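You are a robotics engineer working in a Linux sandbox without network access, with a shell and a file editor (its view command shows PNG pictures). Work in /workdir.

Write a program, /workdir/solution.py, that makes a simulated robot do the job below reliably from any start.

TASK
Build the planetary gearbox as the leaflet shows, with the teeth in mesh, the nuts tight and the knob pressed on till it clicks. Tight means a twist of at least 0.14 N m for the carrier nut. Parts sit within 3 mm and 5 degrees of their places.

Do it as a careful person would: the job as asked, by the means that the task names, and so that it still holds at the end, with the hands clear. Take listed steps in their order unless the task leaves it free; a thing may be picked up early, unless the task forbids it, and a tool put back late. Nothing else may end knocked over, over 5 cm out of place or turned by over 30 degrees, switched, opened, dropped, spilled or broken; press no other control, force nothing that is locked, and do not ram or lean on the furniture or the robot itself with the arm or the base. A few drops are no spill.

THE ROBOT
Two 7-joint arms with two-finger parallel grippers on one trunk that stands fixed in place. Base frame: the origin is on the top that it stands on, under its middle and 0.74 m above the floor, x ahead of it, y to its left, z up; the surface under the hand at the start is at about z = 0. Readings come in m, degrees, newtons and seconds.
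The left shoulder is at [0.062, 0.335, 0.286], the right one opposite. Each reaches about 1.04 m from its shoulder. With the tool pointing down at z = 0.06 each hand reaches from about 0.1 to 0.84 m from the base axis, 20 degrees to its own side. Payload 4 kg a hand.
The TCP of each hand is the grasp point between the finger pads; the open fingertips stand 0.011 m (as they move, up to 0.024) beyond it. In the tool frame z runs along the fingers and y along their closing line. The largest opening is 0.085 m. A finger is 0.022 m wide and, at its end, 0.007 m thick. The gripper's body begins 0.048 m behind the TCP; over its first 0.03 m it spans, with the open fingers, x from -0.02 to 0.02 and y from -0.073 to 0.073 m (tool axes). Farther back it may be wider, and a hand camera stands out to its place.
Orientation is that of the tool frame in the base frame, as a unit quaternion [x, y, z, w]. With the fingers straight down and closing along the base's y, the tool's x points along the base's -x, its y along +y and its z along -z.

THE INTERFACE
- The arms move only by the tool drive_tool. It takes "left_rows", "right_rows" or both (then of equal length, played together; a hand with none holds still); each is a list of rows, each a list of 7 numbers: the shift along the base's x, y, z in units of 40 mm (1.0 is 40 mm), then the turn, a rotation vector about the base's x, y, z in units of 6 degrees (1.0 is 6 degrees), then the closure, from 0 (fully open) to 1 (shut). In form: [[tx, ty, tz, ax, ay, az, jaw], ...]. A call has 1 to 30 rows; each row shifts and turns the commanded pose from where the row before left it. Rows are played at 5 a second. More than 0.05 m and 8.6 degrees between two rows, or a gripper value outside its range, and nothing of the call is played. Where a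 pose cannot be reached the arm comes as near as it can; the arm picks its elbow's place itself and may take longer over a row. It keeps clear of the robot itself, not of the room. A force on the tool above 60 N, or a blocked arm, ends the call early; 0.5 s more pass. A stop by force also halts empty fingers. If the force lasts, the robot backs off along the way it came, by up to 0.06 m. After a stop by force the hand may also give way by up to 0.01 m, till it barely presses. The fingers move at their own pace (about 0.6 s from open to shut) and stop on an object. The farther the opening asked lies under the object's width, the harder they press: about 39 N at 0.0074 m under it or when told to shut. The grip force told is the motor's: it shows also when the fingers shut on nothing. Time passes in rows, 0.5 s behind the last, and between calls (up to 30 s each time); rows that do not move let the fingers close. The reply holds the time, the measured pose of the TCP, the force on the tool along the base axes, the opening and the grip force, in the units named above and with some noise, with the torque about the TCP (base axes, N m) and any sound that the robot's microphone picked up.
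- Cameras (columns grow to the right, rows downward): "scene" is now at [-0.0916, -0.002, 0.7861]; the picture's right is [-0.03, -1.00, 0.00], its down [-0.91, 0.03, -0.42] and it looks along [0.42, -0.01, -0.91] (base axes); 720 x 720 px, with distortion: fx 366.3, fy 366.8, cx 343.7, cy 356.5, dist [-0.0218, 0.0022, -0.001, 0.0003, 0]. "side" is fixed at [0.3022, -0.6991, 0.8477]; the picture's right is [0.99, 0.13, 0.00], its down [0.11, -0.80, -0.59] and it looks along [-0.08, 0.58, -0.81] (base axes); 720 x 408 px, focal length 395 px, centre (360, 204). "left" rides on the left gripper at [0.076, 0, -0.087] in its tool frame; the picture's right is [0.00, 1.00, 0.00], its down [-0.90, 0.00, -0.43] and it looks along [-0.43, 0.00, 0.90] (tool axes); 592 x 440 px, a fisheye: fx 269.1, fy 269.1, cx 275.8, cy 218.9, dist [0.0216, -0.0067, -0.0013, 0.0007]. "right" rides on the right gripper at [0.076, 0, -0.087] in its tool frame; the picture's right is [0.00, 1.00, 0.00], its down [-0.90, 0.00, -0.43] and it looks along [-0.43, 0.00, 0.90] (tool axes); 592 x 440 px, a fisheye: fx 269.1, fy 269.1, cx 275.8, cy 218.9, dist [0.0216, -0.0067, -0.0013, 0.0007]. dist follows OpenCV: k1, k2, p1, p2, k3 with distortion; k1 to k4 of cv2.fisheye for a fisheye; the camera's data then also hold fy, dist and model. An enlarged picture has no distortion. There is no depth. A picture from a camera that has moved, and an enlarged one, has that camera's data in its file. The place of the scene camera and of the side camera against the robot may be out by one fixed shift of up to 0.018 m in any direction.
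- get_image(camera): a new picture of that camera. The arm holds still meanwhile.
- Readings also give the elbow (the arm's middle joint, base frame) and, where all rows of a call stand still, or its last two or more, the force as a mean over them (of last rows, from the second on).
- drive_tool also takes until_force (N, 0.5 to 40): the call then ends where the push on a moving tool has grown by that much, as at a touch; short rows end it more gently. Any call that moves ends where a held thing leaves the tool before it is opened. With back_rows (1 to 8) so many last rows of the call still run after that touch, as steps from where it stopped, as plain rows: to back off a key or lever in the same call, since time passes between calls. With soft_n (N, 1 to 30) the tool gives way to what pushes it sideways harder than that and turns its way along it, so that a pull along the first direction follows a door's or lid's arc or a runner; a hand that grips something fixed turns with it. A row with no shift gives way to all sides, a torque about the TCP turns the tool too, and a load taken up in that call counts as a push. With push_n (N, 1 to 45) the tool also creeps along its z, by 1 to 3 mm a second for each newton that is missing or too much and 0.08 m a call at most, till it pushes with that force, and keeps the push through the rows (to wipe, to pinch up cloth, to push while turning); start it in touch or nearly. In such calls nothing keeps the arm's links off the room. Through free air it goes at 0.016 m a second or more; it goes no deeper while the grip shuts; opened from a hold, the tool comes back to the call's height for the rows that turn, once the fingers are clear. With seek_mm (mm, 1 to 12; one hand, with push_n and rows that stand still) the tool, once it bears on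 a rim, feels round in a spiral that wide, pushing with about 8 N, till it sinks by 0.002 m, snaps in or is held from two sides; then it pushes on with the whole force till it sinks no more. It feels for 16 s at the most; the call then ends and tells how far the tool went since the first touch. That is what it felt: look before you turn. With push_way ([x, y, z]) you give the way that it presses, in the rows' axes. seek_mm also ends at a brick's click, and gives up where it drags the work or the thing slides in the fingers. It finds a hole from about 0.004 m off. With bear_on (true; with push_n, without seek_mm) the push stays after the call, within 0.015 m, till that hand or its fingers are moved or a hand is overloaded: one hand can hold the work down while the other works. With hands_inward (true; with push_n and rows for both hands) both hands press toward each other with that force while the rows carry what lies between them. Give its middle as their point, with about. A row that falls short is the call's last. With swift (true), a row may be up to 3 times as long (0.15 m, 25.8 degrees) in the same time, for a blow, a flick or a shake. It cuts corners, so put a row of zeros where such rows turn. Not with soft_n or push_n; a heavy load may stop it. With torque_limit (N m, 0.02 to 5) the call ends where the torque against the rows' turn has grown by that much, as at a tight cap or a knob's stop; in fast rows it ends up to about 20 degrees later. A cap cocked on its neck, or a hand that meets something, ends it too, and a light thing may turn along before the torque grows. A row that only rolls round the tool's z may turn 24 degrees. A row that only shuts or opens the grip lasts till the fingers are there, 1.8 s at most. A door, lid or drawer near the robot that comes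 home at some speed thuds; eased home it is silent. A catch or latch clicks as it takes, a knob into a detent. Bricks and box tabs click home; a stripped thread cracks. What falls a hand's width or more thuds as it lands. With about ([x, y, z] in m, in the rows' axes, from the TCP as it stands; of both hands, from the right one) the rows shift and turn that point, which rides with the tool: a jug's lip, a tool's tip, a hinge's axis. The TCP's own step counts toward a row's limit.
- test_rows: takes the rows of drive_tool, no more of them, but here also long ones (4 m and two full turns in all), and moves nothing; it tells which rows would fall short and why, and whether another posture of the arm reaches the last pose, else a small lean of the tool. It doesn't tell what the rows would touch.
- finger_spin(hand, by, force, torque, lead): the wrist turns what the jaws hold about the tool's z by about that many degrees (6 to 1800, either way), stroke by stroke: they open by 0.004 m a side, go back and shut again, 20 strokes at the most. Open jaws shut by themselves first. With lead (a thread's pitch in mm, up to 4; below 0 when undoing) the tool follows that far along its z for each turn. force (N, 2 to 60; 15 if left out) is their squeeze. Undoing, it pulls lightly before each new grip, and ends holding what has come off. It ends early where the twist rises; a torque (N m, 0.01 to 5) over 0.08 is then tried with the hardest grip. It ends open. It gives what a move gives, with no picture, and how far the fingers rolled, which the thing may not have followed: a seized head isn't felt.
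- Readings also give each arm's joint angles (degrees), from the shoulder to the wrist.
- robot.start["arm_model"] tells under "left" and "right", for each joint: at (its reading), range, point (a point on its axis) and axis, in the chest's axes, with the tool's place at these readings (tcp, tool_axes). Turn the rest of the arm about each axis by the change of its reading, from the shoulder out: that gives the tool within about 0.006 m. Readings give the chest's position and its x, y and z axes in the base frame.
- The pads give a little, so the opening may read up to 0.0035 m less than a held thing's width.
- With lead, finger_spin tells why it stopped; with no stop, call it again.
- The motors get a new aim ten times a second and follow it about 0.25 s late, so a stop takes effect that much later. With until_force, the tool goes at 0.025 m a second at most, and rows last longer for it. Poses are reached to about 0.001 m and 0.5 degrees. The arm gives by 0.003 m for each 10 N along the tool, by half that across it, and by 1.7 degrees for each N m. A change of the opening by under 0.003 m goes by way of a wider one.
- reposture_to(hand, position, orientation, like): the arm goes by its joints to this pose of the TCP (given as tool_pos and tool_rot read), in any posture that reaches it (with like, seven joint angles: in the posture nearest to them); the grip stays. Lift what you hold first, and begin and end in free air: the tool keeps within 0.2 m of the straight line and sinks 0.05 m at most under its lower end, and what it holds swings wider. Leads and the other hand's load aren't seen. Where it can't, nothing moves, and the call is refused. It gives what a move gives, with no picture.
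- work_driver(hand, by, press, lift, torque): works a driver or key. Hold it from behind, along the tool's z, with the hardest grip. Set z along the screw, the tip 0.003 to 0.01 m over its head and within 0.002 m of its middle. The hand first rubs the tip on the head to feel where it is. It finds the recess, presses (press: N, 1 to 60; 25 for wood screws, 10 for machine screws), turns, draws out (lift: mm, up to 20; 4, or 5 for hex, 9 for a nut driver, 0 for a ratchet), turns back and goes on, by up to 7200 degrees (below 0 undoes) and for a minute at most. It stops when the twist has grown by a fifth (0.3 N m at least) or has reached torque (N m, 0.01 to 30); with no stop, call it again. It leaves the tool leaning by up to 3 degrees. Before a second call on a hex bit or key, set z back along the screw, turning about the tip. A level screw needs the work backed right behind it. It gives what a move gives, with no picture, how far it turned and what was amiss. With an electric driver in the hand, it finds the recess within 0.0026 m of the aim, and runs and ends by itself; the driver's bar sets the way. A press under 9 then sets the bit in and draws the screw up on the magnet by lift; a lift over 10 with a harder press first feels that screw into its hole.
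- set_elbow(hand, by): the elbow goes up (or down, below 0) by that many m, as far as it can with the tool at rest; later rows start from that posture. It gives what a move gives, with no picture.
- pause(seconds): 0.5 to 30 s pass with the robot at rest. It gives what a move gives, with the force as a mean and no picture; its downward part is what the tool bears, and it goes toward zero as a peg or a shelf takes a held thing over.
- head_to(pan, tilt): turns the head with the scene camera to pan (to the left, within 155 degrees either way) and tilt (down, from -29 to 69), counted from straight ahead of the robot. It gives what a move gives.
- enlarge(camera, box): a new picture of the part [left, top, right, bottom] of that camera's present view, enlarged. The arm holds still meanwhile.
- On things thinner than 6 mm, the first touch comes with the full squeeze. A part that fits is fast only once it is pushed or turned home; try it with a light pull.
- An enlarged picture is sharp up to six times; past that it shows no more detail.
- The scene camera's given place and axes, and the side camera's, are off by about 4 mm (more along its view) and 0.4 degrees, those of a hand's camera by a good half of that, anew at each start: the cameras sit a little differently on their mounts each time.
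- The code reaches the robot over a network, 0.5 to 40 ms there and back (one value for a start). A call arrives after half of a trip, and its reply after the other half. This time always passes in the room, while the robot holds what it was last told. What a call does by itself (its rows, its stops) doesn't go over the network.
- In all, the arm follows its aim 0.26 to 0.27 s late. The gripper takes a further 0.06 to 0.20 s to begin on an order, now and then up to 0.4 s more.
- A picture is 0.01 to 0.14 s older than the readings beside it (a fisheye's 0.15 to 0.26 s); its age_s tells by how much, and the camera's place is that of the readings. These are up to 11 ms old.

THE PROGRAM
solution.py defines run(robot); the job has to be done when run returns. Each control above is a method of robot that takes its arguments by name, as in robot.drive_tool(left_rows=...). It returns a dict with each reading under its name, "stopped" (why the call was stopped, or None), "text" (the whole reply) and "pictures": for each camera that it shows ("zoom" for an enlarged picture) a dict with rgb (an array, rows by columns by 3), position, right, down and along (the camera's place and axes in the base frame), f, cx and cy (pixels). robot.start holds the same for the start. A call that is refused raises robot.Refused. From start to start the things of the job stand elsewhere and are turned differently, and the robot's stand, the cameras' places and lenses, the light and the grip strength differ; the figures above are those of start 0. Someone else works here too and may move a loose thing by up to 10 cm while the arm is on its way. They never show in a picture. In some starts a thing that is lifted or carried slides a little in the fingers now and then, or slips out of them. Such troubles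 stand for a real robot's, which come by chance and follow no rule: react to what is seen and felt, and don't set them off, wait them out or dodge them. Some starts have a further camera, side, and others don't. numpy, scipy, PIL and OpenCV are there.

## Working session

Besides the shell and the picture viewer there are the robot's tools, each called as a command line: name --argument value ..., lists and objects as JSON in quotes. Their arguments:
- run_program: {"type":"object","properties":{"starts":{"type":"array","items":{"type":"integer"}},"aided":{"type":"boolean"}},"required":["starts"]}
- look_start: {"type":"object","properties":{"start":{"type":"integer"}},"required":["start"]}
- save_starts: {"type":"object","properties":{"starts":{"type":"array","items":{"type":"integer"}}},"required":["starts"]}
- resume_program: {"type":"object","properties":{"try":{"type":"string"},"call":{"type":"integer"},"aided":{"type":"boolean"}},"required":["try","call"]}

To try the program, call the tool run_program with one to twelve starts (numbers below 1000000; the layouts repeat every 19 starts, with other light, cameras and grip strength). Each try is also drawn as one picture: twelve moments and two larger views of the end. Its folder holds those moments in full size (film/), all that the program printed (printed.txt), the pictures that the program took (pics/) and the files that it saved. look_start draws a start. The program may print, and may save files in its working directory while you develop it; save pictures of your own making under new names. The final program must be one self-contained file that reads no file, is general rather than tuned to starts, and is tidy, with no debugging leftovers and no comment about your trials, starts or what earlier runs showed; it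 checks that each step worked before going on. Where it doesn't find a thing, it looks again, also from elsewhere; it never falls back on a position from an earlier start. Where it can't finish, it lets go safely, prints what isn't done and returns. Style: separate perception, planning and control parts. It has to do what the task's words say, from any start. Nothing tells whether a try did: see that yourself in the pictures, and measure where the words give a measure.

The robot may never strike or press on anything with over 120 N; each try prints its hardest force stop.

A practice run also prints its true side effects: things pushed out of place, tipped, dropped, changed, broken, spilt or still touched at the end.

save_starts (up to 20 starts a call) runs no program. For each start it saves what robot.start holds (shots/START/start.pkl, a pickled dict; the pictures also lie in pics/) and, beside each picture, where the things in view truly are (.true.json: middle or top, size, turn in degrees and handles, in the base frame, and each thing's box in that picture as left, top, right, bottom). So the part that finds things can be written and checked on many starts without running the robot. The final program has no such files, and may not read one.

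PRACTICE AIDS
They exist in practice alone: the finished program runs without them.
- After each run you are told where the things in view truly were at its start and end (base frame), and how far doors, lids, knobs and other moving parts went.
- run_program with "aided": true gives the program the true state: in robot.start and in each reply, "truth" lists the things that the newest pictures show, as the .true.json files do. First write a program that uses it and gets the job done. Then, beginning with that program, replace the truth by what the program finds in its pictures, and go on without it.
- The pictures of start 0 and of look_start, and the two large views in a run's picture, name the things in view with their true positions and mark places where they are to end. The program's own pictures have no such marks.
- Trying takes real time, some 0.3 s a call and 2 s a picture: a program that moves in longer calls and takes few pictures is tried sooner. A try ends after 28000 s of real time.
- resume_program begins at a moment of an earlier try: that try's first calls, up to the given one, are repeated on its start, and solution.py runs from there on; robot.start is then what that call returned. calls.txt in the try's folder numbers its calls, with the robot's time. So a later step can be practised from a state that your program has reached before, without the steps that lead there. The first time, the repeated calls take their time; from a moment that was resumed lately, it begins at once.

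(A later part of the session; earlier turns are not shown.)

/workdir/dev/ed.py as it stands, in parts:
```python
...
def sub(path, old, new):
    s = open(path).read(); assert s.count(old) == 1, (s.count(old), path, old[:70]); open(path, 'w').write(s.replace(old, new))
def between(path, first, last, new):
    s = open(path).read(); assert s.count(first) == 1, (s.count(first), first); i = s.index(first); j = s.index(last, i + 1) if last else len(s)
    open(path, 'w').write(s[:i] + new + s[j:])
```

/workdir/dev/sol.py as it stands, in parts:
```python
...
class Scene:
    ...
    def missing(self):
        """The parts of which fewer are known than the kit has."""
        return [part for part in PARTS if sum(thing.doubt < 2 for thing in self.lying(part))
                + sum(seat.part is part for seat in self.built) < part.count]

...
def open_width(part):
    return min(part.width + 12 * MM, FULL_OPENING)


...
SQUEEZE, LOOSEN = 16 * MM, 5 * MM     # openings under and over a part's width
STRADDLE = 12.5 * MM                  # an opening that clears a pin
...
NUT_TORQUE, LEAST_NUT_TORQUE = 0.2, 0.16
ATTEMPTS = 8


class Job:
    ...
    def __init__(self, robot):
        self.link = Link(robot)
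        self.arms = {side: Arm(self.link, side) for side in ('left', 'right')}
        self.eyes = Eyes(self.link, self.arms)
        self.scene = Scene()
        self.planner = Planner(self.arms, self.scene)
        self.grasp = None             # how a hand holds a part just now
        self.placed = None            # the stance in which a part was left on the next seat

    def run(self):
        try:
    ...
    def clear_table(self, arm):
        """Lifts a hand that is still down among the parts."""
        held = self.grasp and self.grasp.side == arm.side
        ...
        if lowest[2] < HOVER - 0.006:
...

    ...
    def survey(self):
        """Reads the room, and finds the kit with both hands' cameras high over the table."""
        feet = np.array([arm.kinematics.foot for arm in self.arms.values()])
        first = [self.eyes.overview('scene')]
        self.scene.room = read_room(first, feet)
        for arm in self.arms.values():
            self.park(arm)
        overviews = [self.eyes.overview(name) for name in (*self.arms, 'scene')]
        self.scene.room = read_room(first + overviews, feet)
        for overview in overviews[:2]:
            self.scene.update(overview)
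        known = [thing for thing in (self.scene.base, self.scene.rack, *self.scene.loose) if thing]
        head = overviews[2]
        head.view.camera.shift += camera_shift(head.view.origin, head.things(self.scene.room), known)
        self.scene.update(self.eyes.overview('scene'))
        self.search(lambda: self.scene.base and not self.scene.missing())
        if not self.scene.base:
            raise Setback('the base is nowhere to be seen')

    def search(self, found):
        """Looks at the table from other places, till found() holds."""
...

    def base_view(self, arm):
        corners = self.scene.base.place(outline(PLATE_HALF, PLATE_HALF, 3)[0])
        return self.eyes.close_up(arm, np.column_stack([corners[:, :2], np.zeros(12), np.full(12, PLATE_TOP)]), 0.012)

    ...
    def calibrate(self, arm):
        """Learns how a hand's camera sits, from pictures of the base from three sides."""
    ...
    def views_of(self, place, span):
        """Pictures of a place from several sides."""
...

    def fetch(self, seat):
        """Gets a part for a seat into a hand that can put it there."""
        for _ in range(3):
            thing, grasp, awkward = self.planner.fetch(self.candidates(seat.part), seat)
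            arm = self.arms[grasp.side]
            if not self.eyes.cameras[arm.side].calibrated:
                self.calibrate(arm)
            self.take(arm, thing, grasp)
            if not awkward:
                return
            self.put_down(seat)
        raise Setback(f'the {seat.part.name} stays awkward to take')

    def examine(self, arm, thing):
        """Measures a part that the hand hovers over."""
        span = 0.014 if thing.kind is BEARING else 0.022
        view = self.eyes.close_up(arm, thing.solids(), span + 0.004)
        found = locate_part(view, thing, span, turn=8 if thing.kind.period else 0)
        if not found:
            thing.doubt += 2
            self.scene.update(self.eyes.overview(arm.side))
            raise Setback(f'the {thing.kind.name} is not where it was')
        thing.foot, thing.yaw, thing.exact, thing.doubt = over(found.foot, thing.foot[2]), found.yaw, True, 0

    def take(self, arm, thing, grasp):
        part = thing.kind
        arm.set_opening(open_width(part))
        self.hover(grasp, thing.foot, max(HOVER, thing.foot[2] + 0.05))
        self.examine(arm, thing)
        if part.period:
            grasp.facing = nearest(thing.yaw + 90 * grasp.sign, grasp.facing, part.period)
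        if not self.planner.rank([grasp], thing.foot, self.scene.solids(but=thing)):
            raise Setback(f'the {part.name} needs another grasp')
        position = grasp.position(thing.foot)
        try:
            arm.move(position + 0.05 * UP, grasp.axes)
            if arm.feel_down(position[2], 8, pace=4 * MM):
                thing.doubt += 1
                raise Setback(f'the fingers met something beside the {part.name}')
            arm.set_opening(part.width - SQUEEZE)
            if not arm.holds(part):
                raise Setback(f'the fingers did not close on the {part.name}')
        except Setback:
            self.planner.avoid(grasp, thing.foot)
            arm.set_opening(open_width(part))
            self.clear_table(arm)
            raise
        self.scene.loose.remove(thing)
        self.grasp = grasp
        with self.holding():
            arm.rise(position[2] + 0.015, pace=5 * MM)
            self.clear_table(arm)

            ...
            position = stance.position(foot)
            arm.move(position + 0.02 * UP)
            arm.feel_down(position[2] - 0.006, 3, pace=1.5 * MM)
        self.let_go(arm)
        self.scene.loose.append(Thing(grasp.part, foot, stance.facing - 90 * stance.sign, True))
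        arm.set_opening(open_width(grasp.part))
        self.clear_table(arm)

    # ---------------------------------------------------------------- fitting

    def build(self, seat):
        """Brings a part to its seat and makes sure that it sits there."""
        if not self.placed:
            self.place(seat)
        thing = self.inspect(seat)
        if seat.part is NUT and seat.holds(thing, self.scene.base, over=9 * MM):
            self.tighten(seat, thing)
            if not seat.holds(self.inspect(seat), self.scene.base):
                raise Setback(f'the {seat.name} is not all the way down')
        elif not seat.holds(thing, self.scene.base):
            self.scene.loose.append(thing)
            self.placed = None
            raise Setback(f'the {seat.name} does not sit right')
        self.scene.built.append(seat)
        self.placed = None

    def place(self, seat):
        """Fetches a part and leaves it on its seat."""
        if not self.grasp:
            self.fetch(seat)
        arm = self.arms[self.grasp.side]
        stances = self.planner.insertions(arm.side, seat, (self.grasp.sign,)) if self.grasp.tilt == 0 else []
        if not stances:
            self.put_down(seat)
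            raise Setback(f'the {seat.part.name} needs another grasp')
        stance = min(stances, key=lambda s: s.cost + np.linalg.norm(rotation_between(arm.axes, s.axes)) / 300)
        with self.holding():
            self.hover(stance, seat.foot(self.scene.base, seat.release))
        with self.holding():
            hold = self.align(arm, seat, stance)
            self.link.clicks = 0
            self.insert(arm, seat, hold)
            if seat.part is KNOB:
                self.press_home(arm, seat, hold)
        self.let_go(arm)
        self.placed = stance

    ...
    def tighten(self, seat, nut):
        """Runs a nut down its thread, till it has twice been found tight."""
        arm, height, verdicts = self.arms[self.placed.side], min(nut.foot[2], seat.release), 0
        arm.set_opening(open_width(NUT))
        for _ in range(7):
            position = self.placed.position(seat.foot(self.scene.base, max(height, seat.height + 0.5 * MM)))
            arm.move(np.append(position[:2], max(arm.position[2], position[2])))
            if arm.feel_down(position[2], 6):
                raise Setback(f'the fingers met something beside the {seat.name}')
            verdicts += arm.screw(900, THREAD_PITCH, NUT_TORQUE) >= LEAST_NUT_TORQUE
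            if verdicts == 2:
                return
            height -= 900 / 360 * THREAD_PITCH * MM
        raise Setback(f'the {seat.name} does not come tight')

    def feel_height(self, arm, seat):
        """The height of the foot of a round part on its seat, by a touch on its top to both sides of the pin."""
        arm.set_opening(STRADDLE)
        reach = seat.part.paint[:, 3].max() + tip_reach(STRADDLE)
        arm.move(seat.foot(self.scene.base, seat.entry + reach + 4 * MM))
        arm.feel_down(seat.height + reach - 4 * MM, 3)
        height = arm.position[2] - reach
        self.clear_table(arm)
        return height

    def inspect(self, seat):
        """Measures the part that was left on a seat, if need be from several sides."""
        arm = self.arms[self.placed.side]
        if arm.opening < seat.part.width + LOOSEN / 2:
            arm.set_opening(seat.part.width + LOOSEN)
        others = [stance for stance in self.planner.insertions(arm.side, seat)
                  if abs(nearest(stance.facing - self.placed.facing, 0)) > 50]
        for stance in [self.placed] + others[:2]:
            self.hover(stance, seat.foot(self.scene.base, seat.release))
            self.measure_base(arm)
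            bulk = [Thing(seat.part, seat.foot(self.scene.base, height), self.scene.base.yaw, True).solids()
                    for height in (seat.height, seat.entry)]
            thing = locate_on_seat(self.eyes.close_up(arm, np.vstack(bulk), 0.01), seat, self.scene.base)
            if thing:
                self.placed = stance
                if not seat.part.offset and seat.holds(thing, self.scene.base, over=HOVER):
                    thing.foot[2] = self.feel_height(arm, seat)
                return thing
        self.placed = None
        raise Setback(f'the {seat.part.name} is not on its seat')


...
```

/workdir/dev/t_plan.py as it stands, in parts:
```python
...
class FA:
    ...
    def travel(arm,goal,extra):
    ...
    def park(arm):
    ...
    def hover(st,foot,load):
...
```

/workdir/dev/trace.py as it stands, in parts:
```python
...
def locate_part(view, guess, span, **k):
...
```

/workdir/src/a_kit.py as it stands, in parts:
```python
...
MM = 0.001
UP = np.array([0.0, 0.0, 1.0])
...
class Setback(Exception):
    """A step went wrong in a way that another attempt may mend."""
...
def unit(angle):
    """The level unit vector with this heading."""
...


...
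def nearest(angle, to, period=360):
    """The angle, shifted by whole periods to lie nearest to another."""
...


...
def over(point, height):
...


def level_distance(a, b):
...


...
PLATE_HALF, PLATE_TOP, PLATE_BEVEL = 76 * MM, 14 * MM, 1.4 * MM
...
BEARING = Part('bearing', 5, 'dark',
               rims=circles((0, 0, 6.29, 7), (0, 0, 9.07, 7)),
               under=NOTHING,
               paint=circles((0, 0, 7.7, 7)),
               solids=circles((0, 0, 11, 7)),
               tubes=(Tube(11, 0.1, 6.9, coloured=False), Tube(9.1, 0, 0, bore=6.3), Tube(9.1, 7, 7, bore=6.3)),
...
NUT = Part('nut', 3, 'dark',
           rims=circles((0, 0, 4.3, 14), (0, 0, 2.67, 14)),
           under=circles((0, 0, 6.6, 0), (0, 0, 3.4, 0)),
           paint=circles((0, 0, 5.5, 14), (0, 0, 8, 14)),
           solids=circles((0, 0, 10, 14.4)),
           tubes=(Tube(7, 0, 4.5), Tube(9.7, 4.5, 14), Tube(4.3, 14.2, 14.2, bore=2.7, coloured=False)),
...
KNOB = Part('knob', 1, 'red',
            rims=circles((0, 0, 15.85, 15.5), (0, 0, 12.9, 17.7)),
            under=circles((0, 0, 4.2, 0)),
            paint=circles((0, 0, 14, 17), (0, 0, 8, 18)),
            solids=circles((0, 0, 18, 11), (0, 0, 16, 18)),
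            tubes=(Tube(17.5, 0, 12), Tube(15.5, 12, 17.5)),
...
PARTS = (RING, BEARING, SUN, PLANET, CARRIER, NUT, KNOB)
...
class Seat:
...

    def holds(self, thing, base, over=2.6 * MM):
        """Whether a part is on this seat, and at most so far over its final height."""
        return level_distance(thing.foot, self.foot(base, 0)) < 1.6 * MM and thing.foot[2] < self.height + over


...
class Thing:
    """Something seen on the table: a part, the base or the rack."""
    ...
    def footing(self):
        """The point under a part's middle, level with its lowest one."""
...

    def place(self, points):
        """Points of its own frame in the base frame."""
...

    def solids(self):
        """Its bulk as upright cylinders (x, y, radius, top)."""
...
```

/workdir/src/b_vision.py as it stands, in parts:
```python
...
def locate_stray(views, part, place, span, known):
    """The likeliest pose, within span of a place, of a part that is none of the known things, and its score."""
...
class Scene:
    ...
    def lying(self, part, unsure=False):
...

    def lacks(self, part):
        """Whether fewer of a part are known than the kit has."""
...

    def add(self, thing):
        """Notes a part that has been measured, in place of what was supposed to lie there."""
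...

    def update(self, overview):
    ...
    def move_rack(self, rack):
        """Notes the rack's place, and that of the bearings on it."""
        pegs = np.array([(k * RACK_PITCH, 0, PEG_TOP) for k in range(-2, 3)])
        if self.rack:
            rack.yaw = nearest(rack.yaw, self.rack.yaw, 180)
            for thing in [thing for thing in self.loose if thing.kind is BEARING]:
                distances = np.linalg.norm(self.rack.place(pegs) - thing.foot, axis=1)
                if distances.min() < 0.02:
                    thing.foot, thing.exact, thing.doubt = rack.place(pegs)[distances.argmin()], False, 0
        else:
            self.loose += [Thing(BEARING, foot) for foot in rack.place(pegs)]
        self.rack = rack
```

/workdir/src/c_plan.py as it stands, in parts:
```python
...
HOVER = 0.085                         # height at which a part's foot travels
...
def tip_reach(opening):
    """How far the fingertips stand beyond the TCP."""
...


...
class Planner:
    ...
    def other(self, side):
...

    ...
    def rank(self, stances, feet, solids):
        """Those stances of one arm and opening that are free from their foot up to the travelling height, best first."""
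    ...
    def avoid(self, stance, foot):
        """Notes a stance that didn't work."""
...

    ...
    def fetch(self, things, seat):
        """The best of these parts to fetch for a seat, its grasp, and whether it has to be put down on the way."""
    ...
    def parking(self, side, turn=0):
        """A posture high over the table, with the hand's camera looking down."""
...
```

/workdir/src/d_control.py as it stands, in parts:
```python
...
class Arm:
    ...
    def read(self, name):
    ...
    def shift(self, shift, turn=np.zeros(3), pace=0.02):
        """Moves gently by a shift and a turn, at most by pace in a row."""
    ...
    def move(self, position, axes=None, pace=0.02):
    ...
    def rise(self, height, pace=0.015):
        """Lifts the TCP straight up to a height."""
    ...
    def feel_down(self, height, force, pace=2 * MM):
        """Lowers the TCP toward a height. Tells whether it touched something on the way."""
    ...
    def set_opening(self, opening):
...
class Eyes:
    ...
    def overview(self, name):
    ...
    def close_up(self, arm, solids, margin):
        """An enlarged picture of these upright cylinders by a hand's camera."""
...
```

```bash
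cd /workdir && cat dev/trace.py dev/drop.py dev/build.sh dev/ed.py dev/first.py | cut -c1-220; ps aux | grep python | cut -c1-200 | head
```

```text
# ---- development trace
import pickle, time, os, traceback, builtins
np.set_printoptions(suppress=True, linewidth=200)
_LOG = open('log.txt', 'w'); _S = {'n': 0, 'pic': 0, 't': 0, 'truth': None}
def _log(*a): builtins.print(*a, file=_LOG, flush=True)
def print(*a): builtins.print(f"[{_S['t']:.0f}]", *a); _log('PRINT', *a)
def _mm(v, d=1): return np.round(np.asarray(v, float) * 1000, d).tolist()
def _nm(k): return k if isinstance(k, str) else k.name
_call0 = Link.call
def _call(self, control, **a):
    try: r = _call0(self, control, **a)
    except Setback as e: _log('  REFUSED', control, str(e)[:400]); raise
    _S['n'] += 1; _S['t'] = r.get('t', _S['t'])
    if r.get('truth'): _S['truth'] = r['truth']
    if control in ('get_image', 'enlarge'): _S['pic'] += 1; _log(f"  #{_S['n']} {control} {a}"); return r
    if control == 'pause': return r
    side = a.get('hand') or ('left' if 'left_rows' in a else 'right'); g = lambda k: r.get(side + '_' + k)
    rows = np.array(a.get(side + '_rows', [[0] * 7])); what = {k: v for k, v in a.items() if k in ('until_force', 'by', 'torque', 'push_n')}
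    extra = [l[:150] for l in r['text'].split('\n') if l and not l.startswith(('left', 'right', 'chest', 'head', 't:', 'truth'))]
    _log(f"  #{_S['n']} t{r['t']} {control[:6]} {side[0]} n{len(rows)} d{_mm(rows[:, :3].sum(0) * .04)} r{np.round(rows[:, 5].sum() * 6, 1)} {what or ''} p{_mm(g('tool_pos'))} w{g('grip_width') * 1000:.1f} F{g('mean forc
         f"q{np.round(g('joint angles')).astype(int).tolist()}" if control != 'drive_tool' else '', *extra)
    return r
Link.call = _call
def _draw(view, curves, name):
    im = view.picture['rgb'][..., ::-1].copy()
    for pts, col in curves:
        for u in view.project(pts):
            if abs(u).max() < 3000: cv2.circle(im, (int(round(u[0] * 8)), int(round(u[1] * 8))), 8, col, -1, cv2.LINE_AA, 3)
    cv2.imwrite(f"fit_{_S['n']:04d}_{name}.jpg", im, [cv2.IMWRITE_JPEG_QUALITY, 80])
def _keep(name, *a):
    pickle.dump(a, open(f"arg_{_S['n']:04d}_{name}.pkl", 'wb'))
def _th(t): return t and (_nm(t.kind), t.foot, t.yaw, t.lean)
def _vw(v): return ({k: (cv2.imencode('.png', x)[1] if k == 'rgb' else x) for k, x in v.picture.items()}, v.camera.error.copy(), v.camera.table)
def _things():
    t = _S['truth'] or []
    return t['things'] if isinstance(t, dict) else t
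def _true(name, foot):
    tr = [t for t in _things() if name in t.get('name', '').split()[-1 if name in ('carrier', 'nut') else 0:][:2] and 'centre' in t and not (name == 'planet' and 'carrier' in t['name'])]
    return min(tr, key=lambda t: np.linalg.norm(np.array(t['centre']) - foot)) if tr else None
_part0 = locate_part
def locate_part(view, guess, span, **k):
    t = time.process_time(); x = _part0(view, guess, span, **k); name = _nm(guess.kind).split()[0]
    _log(f"  FIT {name} span {span} guess {_mm(guess.foot)} ->", x and (_mm(x.foot - guess.foot, 2), 'yaw', round(float(x.yaw - guess.yaw), 1), 'lean', np.round(Rotation.from_matrix(x.lean).as_rotvec(degrees=True), 1).to
    _S['fit'] = tr = _true(name, guess.foot)
    if tr: _log('    TRUE', _mm(np.array(tr['centre'][:2]) - guess.foot[:2], 1), 'z', _mm(np.array(tr['foot_top_z']) - guess.foot[2], 1), 'tilt', tr['tilt'], 'yaw', tr['yaw'])
    pts = on_circles(guess.kind.rims, 24)[0]
    _draw(view, [(x.place(pts), (255, 255, 0))] if x else [(guess.place(pts), (0, 0, 255))], name + ('' if x else '_FAIL'))
    _keep(name, _vw(view), _th(guess), span, {a: b for a, b in k.items() if a != 'shun'}, _th(x), _S['fit'])
    return x
_ref0 = refine_part
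def refine_part(*a, **k):
    x = _ref0(*a, **k); _S['support'] = round(float(x[1]), 2); return x
_base0 = locate_base
def locate_base(views, guess, *a, **k):
    before = [_vw(v) for v in views]; x = _base0(views, guess, *a, **k)
    _log(f"  BASE {len(views)} {a}", x and (_mm(x.foot[:2], 2), round(float(x.yaw), 2), 'moved', _mm((x.foot - guess.foot)[:2], 2), round(float(x.yaw - guess.yaw), 2)), ('cam', _mm(views[0].camera.error, 2)) if k.get('ca
    if not x or k.get('calibrate'):
        _draw(views[-1], [((x or guess).place(outline(.076, .076, 20)[0] + .0126 * UP), (255, 255, 0))], 'base' + ('' if x else '_FAIL')); _keep('base', before, _th(guess), a, k, _th(x))
    return x
_ov0 = Overview.__init__
def _ov(self, view, spheres):
    _ov0(self, view, spheres); pickle.dump((_vw(view), view.camera.shift.copy(), spheres), open(f"ov_{_S['n']:04d}.pkl", 'wb'))
Overview.__init__ = _ov
def _wrap(cls, name, before=None, after=None):
    f = getattr(cls, name)
    def g(self, *a, **k):
        if before: _log(before(self, *a, **k))
        x = f(self, *a, **k)
        if after: _log(after(self, x, *a))
        return x
    setattr(cls, name, g)
def _st(s): return f"{s.side} f{s.facing:.0f} t{s.tilt} s{s.sign} c{s.cost:.1f}"
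_wrap(Job, 'build', before=lambda j, seat: f"== {seat.name} t{_S['t']}", after=lambda j, x, seat: f"== DONE {seat.name}")
_wrap(Job, 'hover', before=lambda j, s, foot, *a: f" hover {s.part.name} {_st(s)} at {_mm(foot, 0)}")
def _scene(s, x, o):
    line = ' '.join(f"{_nm(t.kind)[:3]}({t.foot[0] * 1000:.0f},{t.foot[1] * 1000:.0f})" + '?' * t.doubt for t in [s.base, s.rack] + s.loose if t)
    same = line == _S.get('scene'); _S['scene'] = line
    pickle.dump(vars(s.room), open('room.pkl', 'wb'))
    return '  SCENE ' + ('=' if same else line)
_wrap(Scene, 'update', after=_scene)
_run0 = run
def run(robot):
    t = time.time()
    try: _run0(robot)
    except Exception: _log(traceback.format_exc()); raise
    builtins.print('wall', round(time.time() - t), 'cpu', round(time.process_time()), 'MB', __import__('resource').getrusage(0).ru_maxrss >> 10)
_wrap(Job, 'feel_height', after=lambda j, x, arm, seat: f"  TOUCH {seat.name} {1000 * (x - seat.height):.1f}")

# ---- dataset of dropped parts
_rng = np.random.default_rng(int(time.time() * 1e6) % 2**32 + os.getpid())
def _all_true(job):
    r = job.link.call('get_image', camera='scene')
    return {k: t for k, t in enumerate(_things())}
def _study_run(self):
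    self.retry(self.survey)
    stage = int(_rng.choice([1, 3, 4, 6, 8, 10, 10]))
    for seat in LEAFLET[:stage]: self.retry(self.build, seat)
    dropped, on_base = [], set()
    rest = LEAFLET[stage:]
    for n, seat in enumerate(rest):
        part = seat.part
        try:
            things = [t for t in self.scene.lying(part) if t.doubt < 2]
            thing, grasp, _ = self.planner.fetch(things, seat); arm = self.arms[grasp.side]
            if not self.eyes.cameras[arm.side].calibrated: self.calibrate(arm)
            self.take(arm, thing, grasp)
            u = _rng.random()
            for _ in range(60):
                if u < .55 and part not in on_base and len(on_base) < 3: where = 'base'; p = self.scene.base.foot + _rng.uniform(.005, .075) * unit(_rng.uniform(0, 360))
                elif u > .85 and part in (BEARING, NUT): where = 'rack'; p = self.scene.rack.place(np.array([_rng.uniform(-.1, .1), _rng.uniform(-.02, .02), 0]))
                else:
                    where = 'table'; p = self.scene.base.foot + _rng.uniform(.15, .35) * unit(_rng.uniform(0, 360))
                    if not self.scene.room.open_table(p, .1) or gap_to_solids(np.append(p, 0)[None, None], self.scene.solids())[0] < .05 or any(level_distance(p, q) < .08 for q in dropped): continue
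                st = self.planner.rank([Stance(grasp.side, part, f, grasp.tilt, grasp.sign) for f in range(0, 360, 30)], over(p), NOTHING)
                if st: break
                u = _rng.random()
            if where == 'base': on_base.add(part)
            self.hover(st[0], p)
            before = _all_true(self)
            v = unit(_rng.uniform(0, 360)) * _rng.uniform(0, .025); c = 1 - arm.opening / .085; o = 1 - (part.width + .004) / .085
            rows = [[*(-v / .04), 0, 0, 0, c]] * 3 + [[*(v / .04), 0, 0, 0, k] for k in (c, o, o, o, o, o)]
            self.grasp = None; arm.opening = part.width + .004
            self.link.call('drive_tool', **{f'{arm.side}_rows': rows}); arm.rest_aim(); self.link.call('pause', seconds=2)
            seen = {}
            for cam in (arm.side, 'scene'):
                self.link.call('get_image', camera=cam); seen.update({tuple(t['centre']): t for t in _things() if 'centre' in t})
            name = _nm(part).split()[0]; _S['truth'] = list(seen.values())
            old = [t.foot for t in self.scene.lying(part)] + [s.foot(self.scene.base, s.height) for s in self.scene.built if s.part is part] + dropped
            _S['truth'] = [t for t in _S['truth'] if all(level_distance(t['centre'], q) > .006 for q in old)]
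            tr = _true(name, p)
            print('DROP', name, where, tr and (_mm(np.array(tr['centre']) - p, 0), tr['tilt']))
            if not tr: continue
            c = np.array(tr['centre']); dropped.append(c)
            known = [_th(t) for t in (self.scene.base, self.scene.rack, *self.scene.loose)] + [_th(Thing(s.part, s.foot(self.scene.base, s.height), self.scene.base.yaw)) for s in self.scene.built]
            for tag, place, span in [('near', c + _rng.normal(0, .006, 3), part.radius + .03)] + ([('wide', self.scene.base.foot if where == 'base' else c + _rng.normal(0, .03, 3), .11)] if where != 'table' or _rng.rando
                views = self.views_of(place * [1, 1, 0], span)
                pickle.dump(dict(views=[_vw(v) for v in views], part=part.name, where=where, place=place * [1, 1, 0], span=span, true=_true(name, c), known=known, all=_things(), stage=stage), open(f"drop_{n:02d}_{name}_{
        except Setback as e:
            print('skip', e)
            if self.grasp: self.let_go(self.arms[self.grasp.side])
Job.run = _study_run
#!/bin/bash
# build.sh [extra files]: the clean program, or with development tails
cd /workdir; cat src/a_kit.py src/b_vision.py src/c_plan.py src/d_control.py $(ls src/e_job.py 2>/dev/null) > dev/sol.py; cat dev/sol.py "$@" > solution.py
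K,V,P,C,J=('/workdir/src/'+n for n in ('a_kit.py','b_vision.py','c_plan.py','d_control.py','e_job.py'))
def sub(path, old, new):
    s = open(path).read(); assert s.count(old) == 1, (s.count(old), path, old[:70]); open(path, 'w').write(s.replace(old, new))
def between(path, first, last, new):
    s = open(path).read(); assert s.count(first) == 1, (s.count(first), first); i = s.index(first); j = s.index(last, i + 1) if last else len(s)
    open(path, 'w').write(s[:i] + new + s[j:])
LEAFLET = LEAFLET[:3]
agent     7474  0.0  0.0   4320  2636 ?        S    03:35   0:00 grep python
```

```bash
cd /workdir && cat > /tmp/e1.py <<'EOF'
exec(open('/workdir/dev/ed.py').read())
sub(J, "ATTEMPTS = 8\n", """NEAR, WIDE = 0.025, 0.09              # spans in which a part is looked for from several sides
LEAST_SCORE = {NEAR: 0.62, WIDE: 0.45}
ATTEMPTS = 10
""")
sub(J, """        self.placed = None            # the stance in which a part was left on the next seat
""", """        self.placed = None            # the stance in which a part was left on the next seat
        self.last_held = None         # where a part last left the fingers
""")
between(J, "        self.search(lambda: self.scene.base and not self.scene.missing())", "    def base_view(self, arm):", '''        for look in self.lookouts(45, -45, 0, 100, -100):
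            if not self.scene.base or any(self.scene.lacks(part) for part in PARTS):
                with suppress(Setback):
                    look()
        if not self.scene.base:
            raise Setback('the base is nowhere to be seen')
        self.scene.surveyed = True

    def lookouts(self, *turns):
        return [partial(self.look_from_above, arm, turn) for turn in turns for arm in self.arms.values()]

    def look_from_above(self, arm, turn):
        self.park(self.planner.other(arm.side))
        if turn or not arm.parked:
            self.travel(arm, self.planner.parking(arm.side, turn))
        arm.parked = turn == 0
        self.look_round(arm)

    def look_round(self, arm):
        for name in (arm.side, 'scene'):
            self.scene.update(self.eyes.overview(name))

    def account_for(self, part):
        """Looks further and further, till as many of a part are known as the kit has."""
        scene = self.scene
        places = [scene.base.foot] if self.last_held is None else [self.last_held, scene.base.foot]
        places += list(scene.rack.place(0.06 * unit([0, 180]))) if scene.rack else []
        places += list(scene.base.place(0.085 * unit([45, 135, 225, 315])))
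        looks = self.lookouts(0) + [partial(self.study, part, place, WIDE) for place in places] + self.lookouts(45, -45, 100, -100)
        while scene.lacks(part) and (looks or scene.lying(part, unsure=True)):
            thing = min(scene.lying(part, unsure=True), key=lambda thing: thing.doubt, default=None)
            with suppress(Setback):
                if thing:
                    scene.loose.remove(thing)
                    self.study(part, thing.footing, NEAR)
                else:
                    looks.pop(0)()

    def study(self, part, place, span):
        """Notes how a part lies that is within span of a place. One that a wide look finds needs a near one."""
        views = self.views_of(place, span + part.radius + 0.005)
        thing, score = locate_stray(views, part, place, span, [thing for thing in self.scene.things() if not thing.unsure])
        if score > LEAST_SCORE[span]:
            thing.unsure = span == WIDE
            self.scene.add(thing)

    def candidates(self, part):
        """The parts to fetch next, after a new look at the table. Those that lie on the base come first."""
        self.scene.update(self.eyes.overview('scene'))
        self.account_for(part)
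        things = self.scene.lying(part)
        things = [thing for thing in things if level_distance(thing.foot, self.scene.base.foot) < PLATE_HALF] or things
        if not things:
            raise Setback(f'no {part.name} is to be seen')
        return [thing for thing in things if thing.doubt == min(other.doubt for other in things)]

''')
between(J, "    def fetch(self, seat):", "    # ---------------------------------------------------------------- fitting", '''    def fetch(self, seat):
        """Gets a part for a seat into a hand that can put it there."""
        for _ in range(6):
            thing, grasp, awkward = self.planner.fetch(self.candidates(seat.part), seat)
            arm = self.arms[grasp.side]
            if not self.eyes.cameras[arm.side].calibrated:
                self.calibrate(arm)
            self.take(arm, thing, grasp)
            if not awkward:
                return
            self.put_down(seat)
        raise Setback(f'the {seat.part.name} stays awkward to take')

    def examine(self, arm, thing, grasp):
        """Measures an upright part that the hand hovers over, and fits the grasp to it."""
        part = thing.kind
        span = 0.014 if part is BEARING else 0.022
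        view = self.eyes.close_up(arm, thing.solids(), span + 0.004)
        found = locate_part(view, thing, span, turn=8 if part.period else 0)
        if not found:
            thing.unsure = True
            self.scene.update(self.eyes.overview(arm.side))
            raise Setback(f'the {part.name} is not where it was')
        thing.foot, thing.yaw, thing.exact, thing.doubt = over(found.foot, thing.foot[2]), found.yaw, True, 0
        if part.period:
            grasp.facing = nearest(thing.yaw + 90 * grasp.sign, grasp.facing, part.period)
        if not self.planner.rank([grasp], thing.foot, self.scene.solids(but=thing)):
            raise Setback(f'the {part.name} needs another grasp')

    def take(self, arm, thing, grasp):
        self.clear_table(arm)
        arm.set_opening(grasp.opening)
        self.hover(grasp, thing.footing, max(HOVER, thing.footing[2] + 0.05))
        if not grasp.rough:
            self.examine(arm, thing, grasp)
        position = grasp.position(thing.footing)
        try:
            arm.move(position + 0.05 * UP, grasp.axes)
            if arm.feel_down(position[2], 8, pace=4 * MM):
                if arm.position[2] > position[2] + (3 if grasp.rough else 1.5) * MM:
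                    raise Setback(f'the fingers met something beside the {grasp.part.name}')
                arm.shift(0.7 * MM * UP)
            arm.set_opening(0 if grasp.rough else grasp.width - SQUEEZE)
            if not arm.holds(grasp):
                raise Setback(f'the fingers did not close on the {grasp.part.name}')
        except Setback:
            thing.unsure = True
            self.planner.avoid(grasp, thing.footing)
            arm.set_opening(grasp.opening)
            self.clear_table(arm)
            raise
        self.scene.loose.remove(thing)
        self.grasp = grasp
        with self.holding():
            arm.rise(position[2] + 0.015, pace=5 * MM)
            self.clear_table(arm)

    @contextmanager
    def holding(self, over_seat=None):
        """Watches for the loss of the held part. From a stance over its seat it may have fallen onto that."""
        arm, grasp = self.arms[self.grasp.side], self.grasp
        try:
            yield
        finally:
            if self.grasp and not arm.holds(grasp):
                self.grasp, self.placed, self.last_held = None, over_seat, arm.position
                arm.set_opening(grasp.width + LOOSEN)
                raise Setback(f'the {grasp.part.name} slipped out of the fingers')

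    def let_go(self, arm):
        grasp, self.grasp, self.last_held = self.grasp, None, arm.position
        arm.set_opening(max(grasp.width, arm.width) + LOOSEN)

    def put_down(self, seat=None):
        """Sets the held part on a free place, from where it can be taken for a seat."""
        grasp, arm = self.grasp, self.arms[self.grasp.side]
        spots = self.planner.spots(grasp, Thing(grasp.part, arm.position), seat)
        if not spots:
            raise Setback(f'there is no room to put the {grasp.part.name} down')
        _, foot, stance = spots[0]
        with self.holding():
            self.hover(stance, foot)
            position = stance.position(foot)
            arm.move(position + 0.02 * UP)
            arm.feel_down(position[2] - 0.012, 3, pace=1.5 * MM)
        self.let_go(arm)
        self.scene.loose.append(stance.thing(foot))
        arm.set_opening(max(stance.opening, arm.opening))
        self.clear_table(arm)

''')
sub(J, """            self.scene.loose.append(thing)
            self.placed = None
""", """            thing.unsure, self.placed = True, None
            self.scene.loose.append(thing)
""")
sub(J, "if self.grasp.tilt == 0 else []", "if self.grasp.tilt == 0 and not self.grasp.rough else []")
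sub(J, """        with self.holding():
            hold = self.align""", """        with self.holding(stance):
            hold = self.align""")
sub(J, "arm.set_opening(open_width(NUT))", "arm.set_opening(self.placed.opening)")
between(J, "    def feel_height(self, arm, seat):", "    def inspect(self, seat):", '''    def feel_height(self, arm, seat):
        """The height of a round part's foot on its seat, by a touch to both sides of the pin. It is pressed if it stands proud."""
        arm.set_opening(STRADDLE)
        reach = seat.part.paint[:, 3].max() + tip_reach(STRADDLE)
        arm.move(seat.foot(self.scene.base, seat.entry + reach + 4 * MM))
        arm.feel_down(seat.height + reach - 4 * MM, 3)
        if arm.position[2] - reach > seat.height + MM and seat.part is not NUT:
            arm.feel_down(seat.height + reach - 12 * MM, 25 if seat.part is KNOB else 12, pace=MM)
            arm.shift(8 * MM * UP)
            arm.feel_down(seat.height + reach - 4 * MM, 3)
        height = arm.position[2] - reach
        self.clear_table(arm)
        return height

''')
sub(V, "thing.foot, thing.exact, thing.doubt = rack.place(pegs)[distances.argmin()], False, 0",
       "thing.foot, thing.exact, thing.unsure, thing.doubt = rack.place(pegs)[distances.argmin()], False, False, 0")
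sub(K, '''    def holds(self, thing, base, over=2.6 * MM):
        """Whether a part is on this seat, and at most so far over its final height."""
        return level_distance(thing.foot, self.foot(base, 0)) < 1.6 * MM and thing.foot[2] < self.height + over
''', '''    def holds(self, thing, base, proud=None):
        """Whether a part is on this seat, and at most so far over its final height."""
        proud = proud or (2.6 if self.part.offset else 1.6) * MM
        return level_distance(thing.foot, self.foot(base, 0)) < 1.6 * MM and thing.foot[2] < self.height + proud
''')
sub(J, "over=9 * MM", "proud=9 * MM")
sub(J, "over=HOVER", "proud=HOVER")
EOF
python /tmp/e1.py && grep -n "open_width\|missing()" src/*.py; dev/build.sh dev/trace.py && python -c "import solution" && rm -f log.txt; cat /tmp/false.txt | cut -c1-400; cat dev/t_plan.py | cut -c1-200; cat dev/ld.py | cut -c1-200
```

```text
nut [('0.79', '0.55', '0.6', '104/drop_00_bear'), ('0.78', '0.56', '0.55', '104/drop_12_bear'), ('0.77', '0.51', '0.66', '101/drop_05_bear'), ('0.76', '0.49', '0.69', '105/drop_00_bear'), ('0.72', '0.46', '0.64', '102/drop_00_bear'), ('0.71', '0.45', '0.65', '105/drop_01_bear'), ('0.71', '0.44', '0.68', '105/drop_10_bear'), ('0.69', '0.43', '0.65', '104/drop_03_bear')]
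bearing [('0.64', '0.39', '0.63', '103/drop_04_nut_'), ('0.64', '0.36', '0.69', '106/drop_08_nut_'), ('0.62', '0.4', '0.55', '108/drop_04_nut_'), ('0.62', '0.35', '0.67', '104/drop_09_nut_'), ('0.58', '0.32', '0.66', '109/drop_01_nut_'), ('0.58', '0.31', '0.68', '102/drop_11_nut_'), ('0.57', '0.31', '0.66', '103/drop_05_nut_'), ('0.55', '0.34', '0.54', '101/drop_04_nut_')]
from t_survey import *
class FA:
    def __init__(s, side, K, q): s.side, s.kinematics, s.posture, s.parked = side, K, np.array(q), False
def world(n):
    r=pickle.load(open(f'/workdir/shots/{n}/start.pkl','rb')); K,S=spheres(r['arm_model'],r); T=truth_of(n)
    sc=Scene(); sc.room=read_room([Overview(View(r['pictures'][c],Camera()),S) for c in ('scene','left','right')],np.array([k.foot for k in K.values()]))
    for t in T:
        k=NAMES[t['name']]; f=np.array([*t['centre'][:2],t['foot_top_z'][0]])
        if k=='base': sc.base=Thing(k,f,t['yaw']+90,True)
        else: sc.loose.append(Thing(k,f,t['yaw']+90))
    b=sc.lying(BEARING); sc.rack=Thing('rack',np.mean([x.foot for x in b],0)*[1,1,0],b[0].yaw-90)
    arms={s:FA(s,K[s],r[s+'_joint angles']) for s in K}
    return sc,arms,Planner(arms,sc)
def dry(n, verbose=True):
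    sc,arms,pl=world(n); tot=[0]; out=[]
    def travel(arm,goal,extra):
        r=next(pl.routes(arm.side,goal,extra),None)
        if r is None: out.append('NOROUTE'); arm.posture=goal; return
        if len(r)>1: out.append(f'v{len(r)-1}')
        for q in r: tot[0]+=.7+abs(q-arm.posture).max()/20; arm.posture=q
        arm.parked=False
    def park(arm):
        if not arm.parked: travel(arm,pl.parking(arm.side),finger_spheres(.085)); arm.parked=True
    def hover(st,foot,load):
        arm=arms[st.side]; park(pl.other(st.side)); q,ok=arm.kinematics.solve(st.position(over(foot))[None],st.axes[None]); assert ok[0]
        e=finger_spheres(st.part.width); travel(arm,q[0],np.vstack([e,st.load()]) if load else e)
    for a in arms.values(): park(a)
    t=time.time()
    for seat in LEAFLET:
        for k in range(3):
            try: thing,g,awk=pl.fetch(sc.lying(seat.part),seat)
            except Setback as e: out.append(f'FAIL {seat.name} {[np.round(t.foot[:2],2) for t in sc.lying(seat.part)]}'); g=None; break
            out.append(f"| {seat.part.name[:3]} {g.side[0]}{g.cost:.0f}"+(f" t{g.tilt} @{thing.foot[0]:.2f},{thing.foot[1]:.2f}" if awk else '')); hover(g,thing.foot,False); sc.loose.remove(thing)
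            if not awk: break
            c,foot,st=pl.spots(g,thing,seat)[0]; hover(st,foot,True); sc.loose.append(Thing(seat.part,foot,st.facing-90*st.sign,True)); out.append(f'->{foot[0]:.2f},{foot[1]:.2f}')
        if g is None: continue
        st=pl.insertions(g.side,seat,(g.sign,))[0]
        if st.cost>3: out.append(f'i{st.cost:.0f}')
        hover(st,seat.foot(sc.base,0),True); sc.built.append(seat)
    print(n,' '.join(out),f'travel {tot[0]:.0f}s cpu {time.time()-t:.0f}s',flush=True)
if __name__=='__main__':
    for n in map(int,sys.argv[1:]): dry(n)
import pickle, sys, glob
exec(open('/workdir/dev/sol.py').read())
np.set_printoptions(suppress=True, linewidth=200, precision=2)
KINDS = {p.name: p for p in PARTS}
def mkview(v, cam=None):
    pic, err, tab = v
    pic = dict(pic); pic['rgb'] = cv2.imdecode(pic['rgb'], 1)
    if cam is None:
        cam = Camera(); cam.error = err.copy(); cam.table = tab
    return View(pic, cam)
def mkthing(t):
    return t and Thing(KINDS.get(t[0], t[0]), t[1].copy(), t[2], True, t[3])
def load(f): return pickle.load(open(f, 'rb'))
def samples(pattern='/workdir/runs/022_*/arg_*.pkl'):
    for f in sorted(glob.glob(pattern)):
        if f.endswith('base.pkl'): continue
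        v, g, span, k, x, *tr = load(f)
        yield f, mkview(v), mkthing(g), span, k, mkthing(x), (tr or [None])[0]
```

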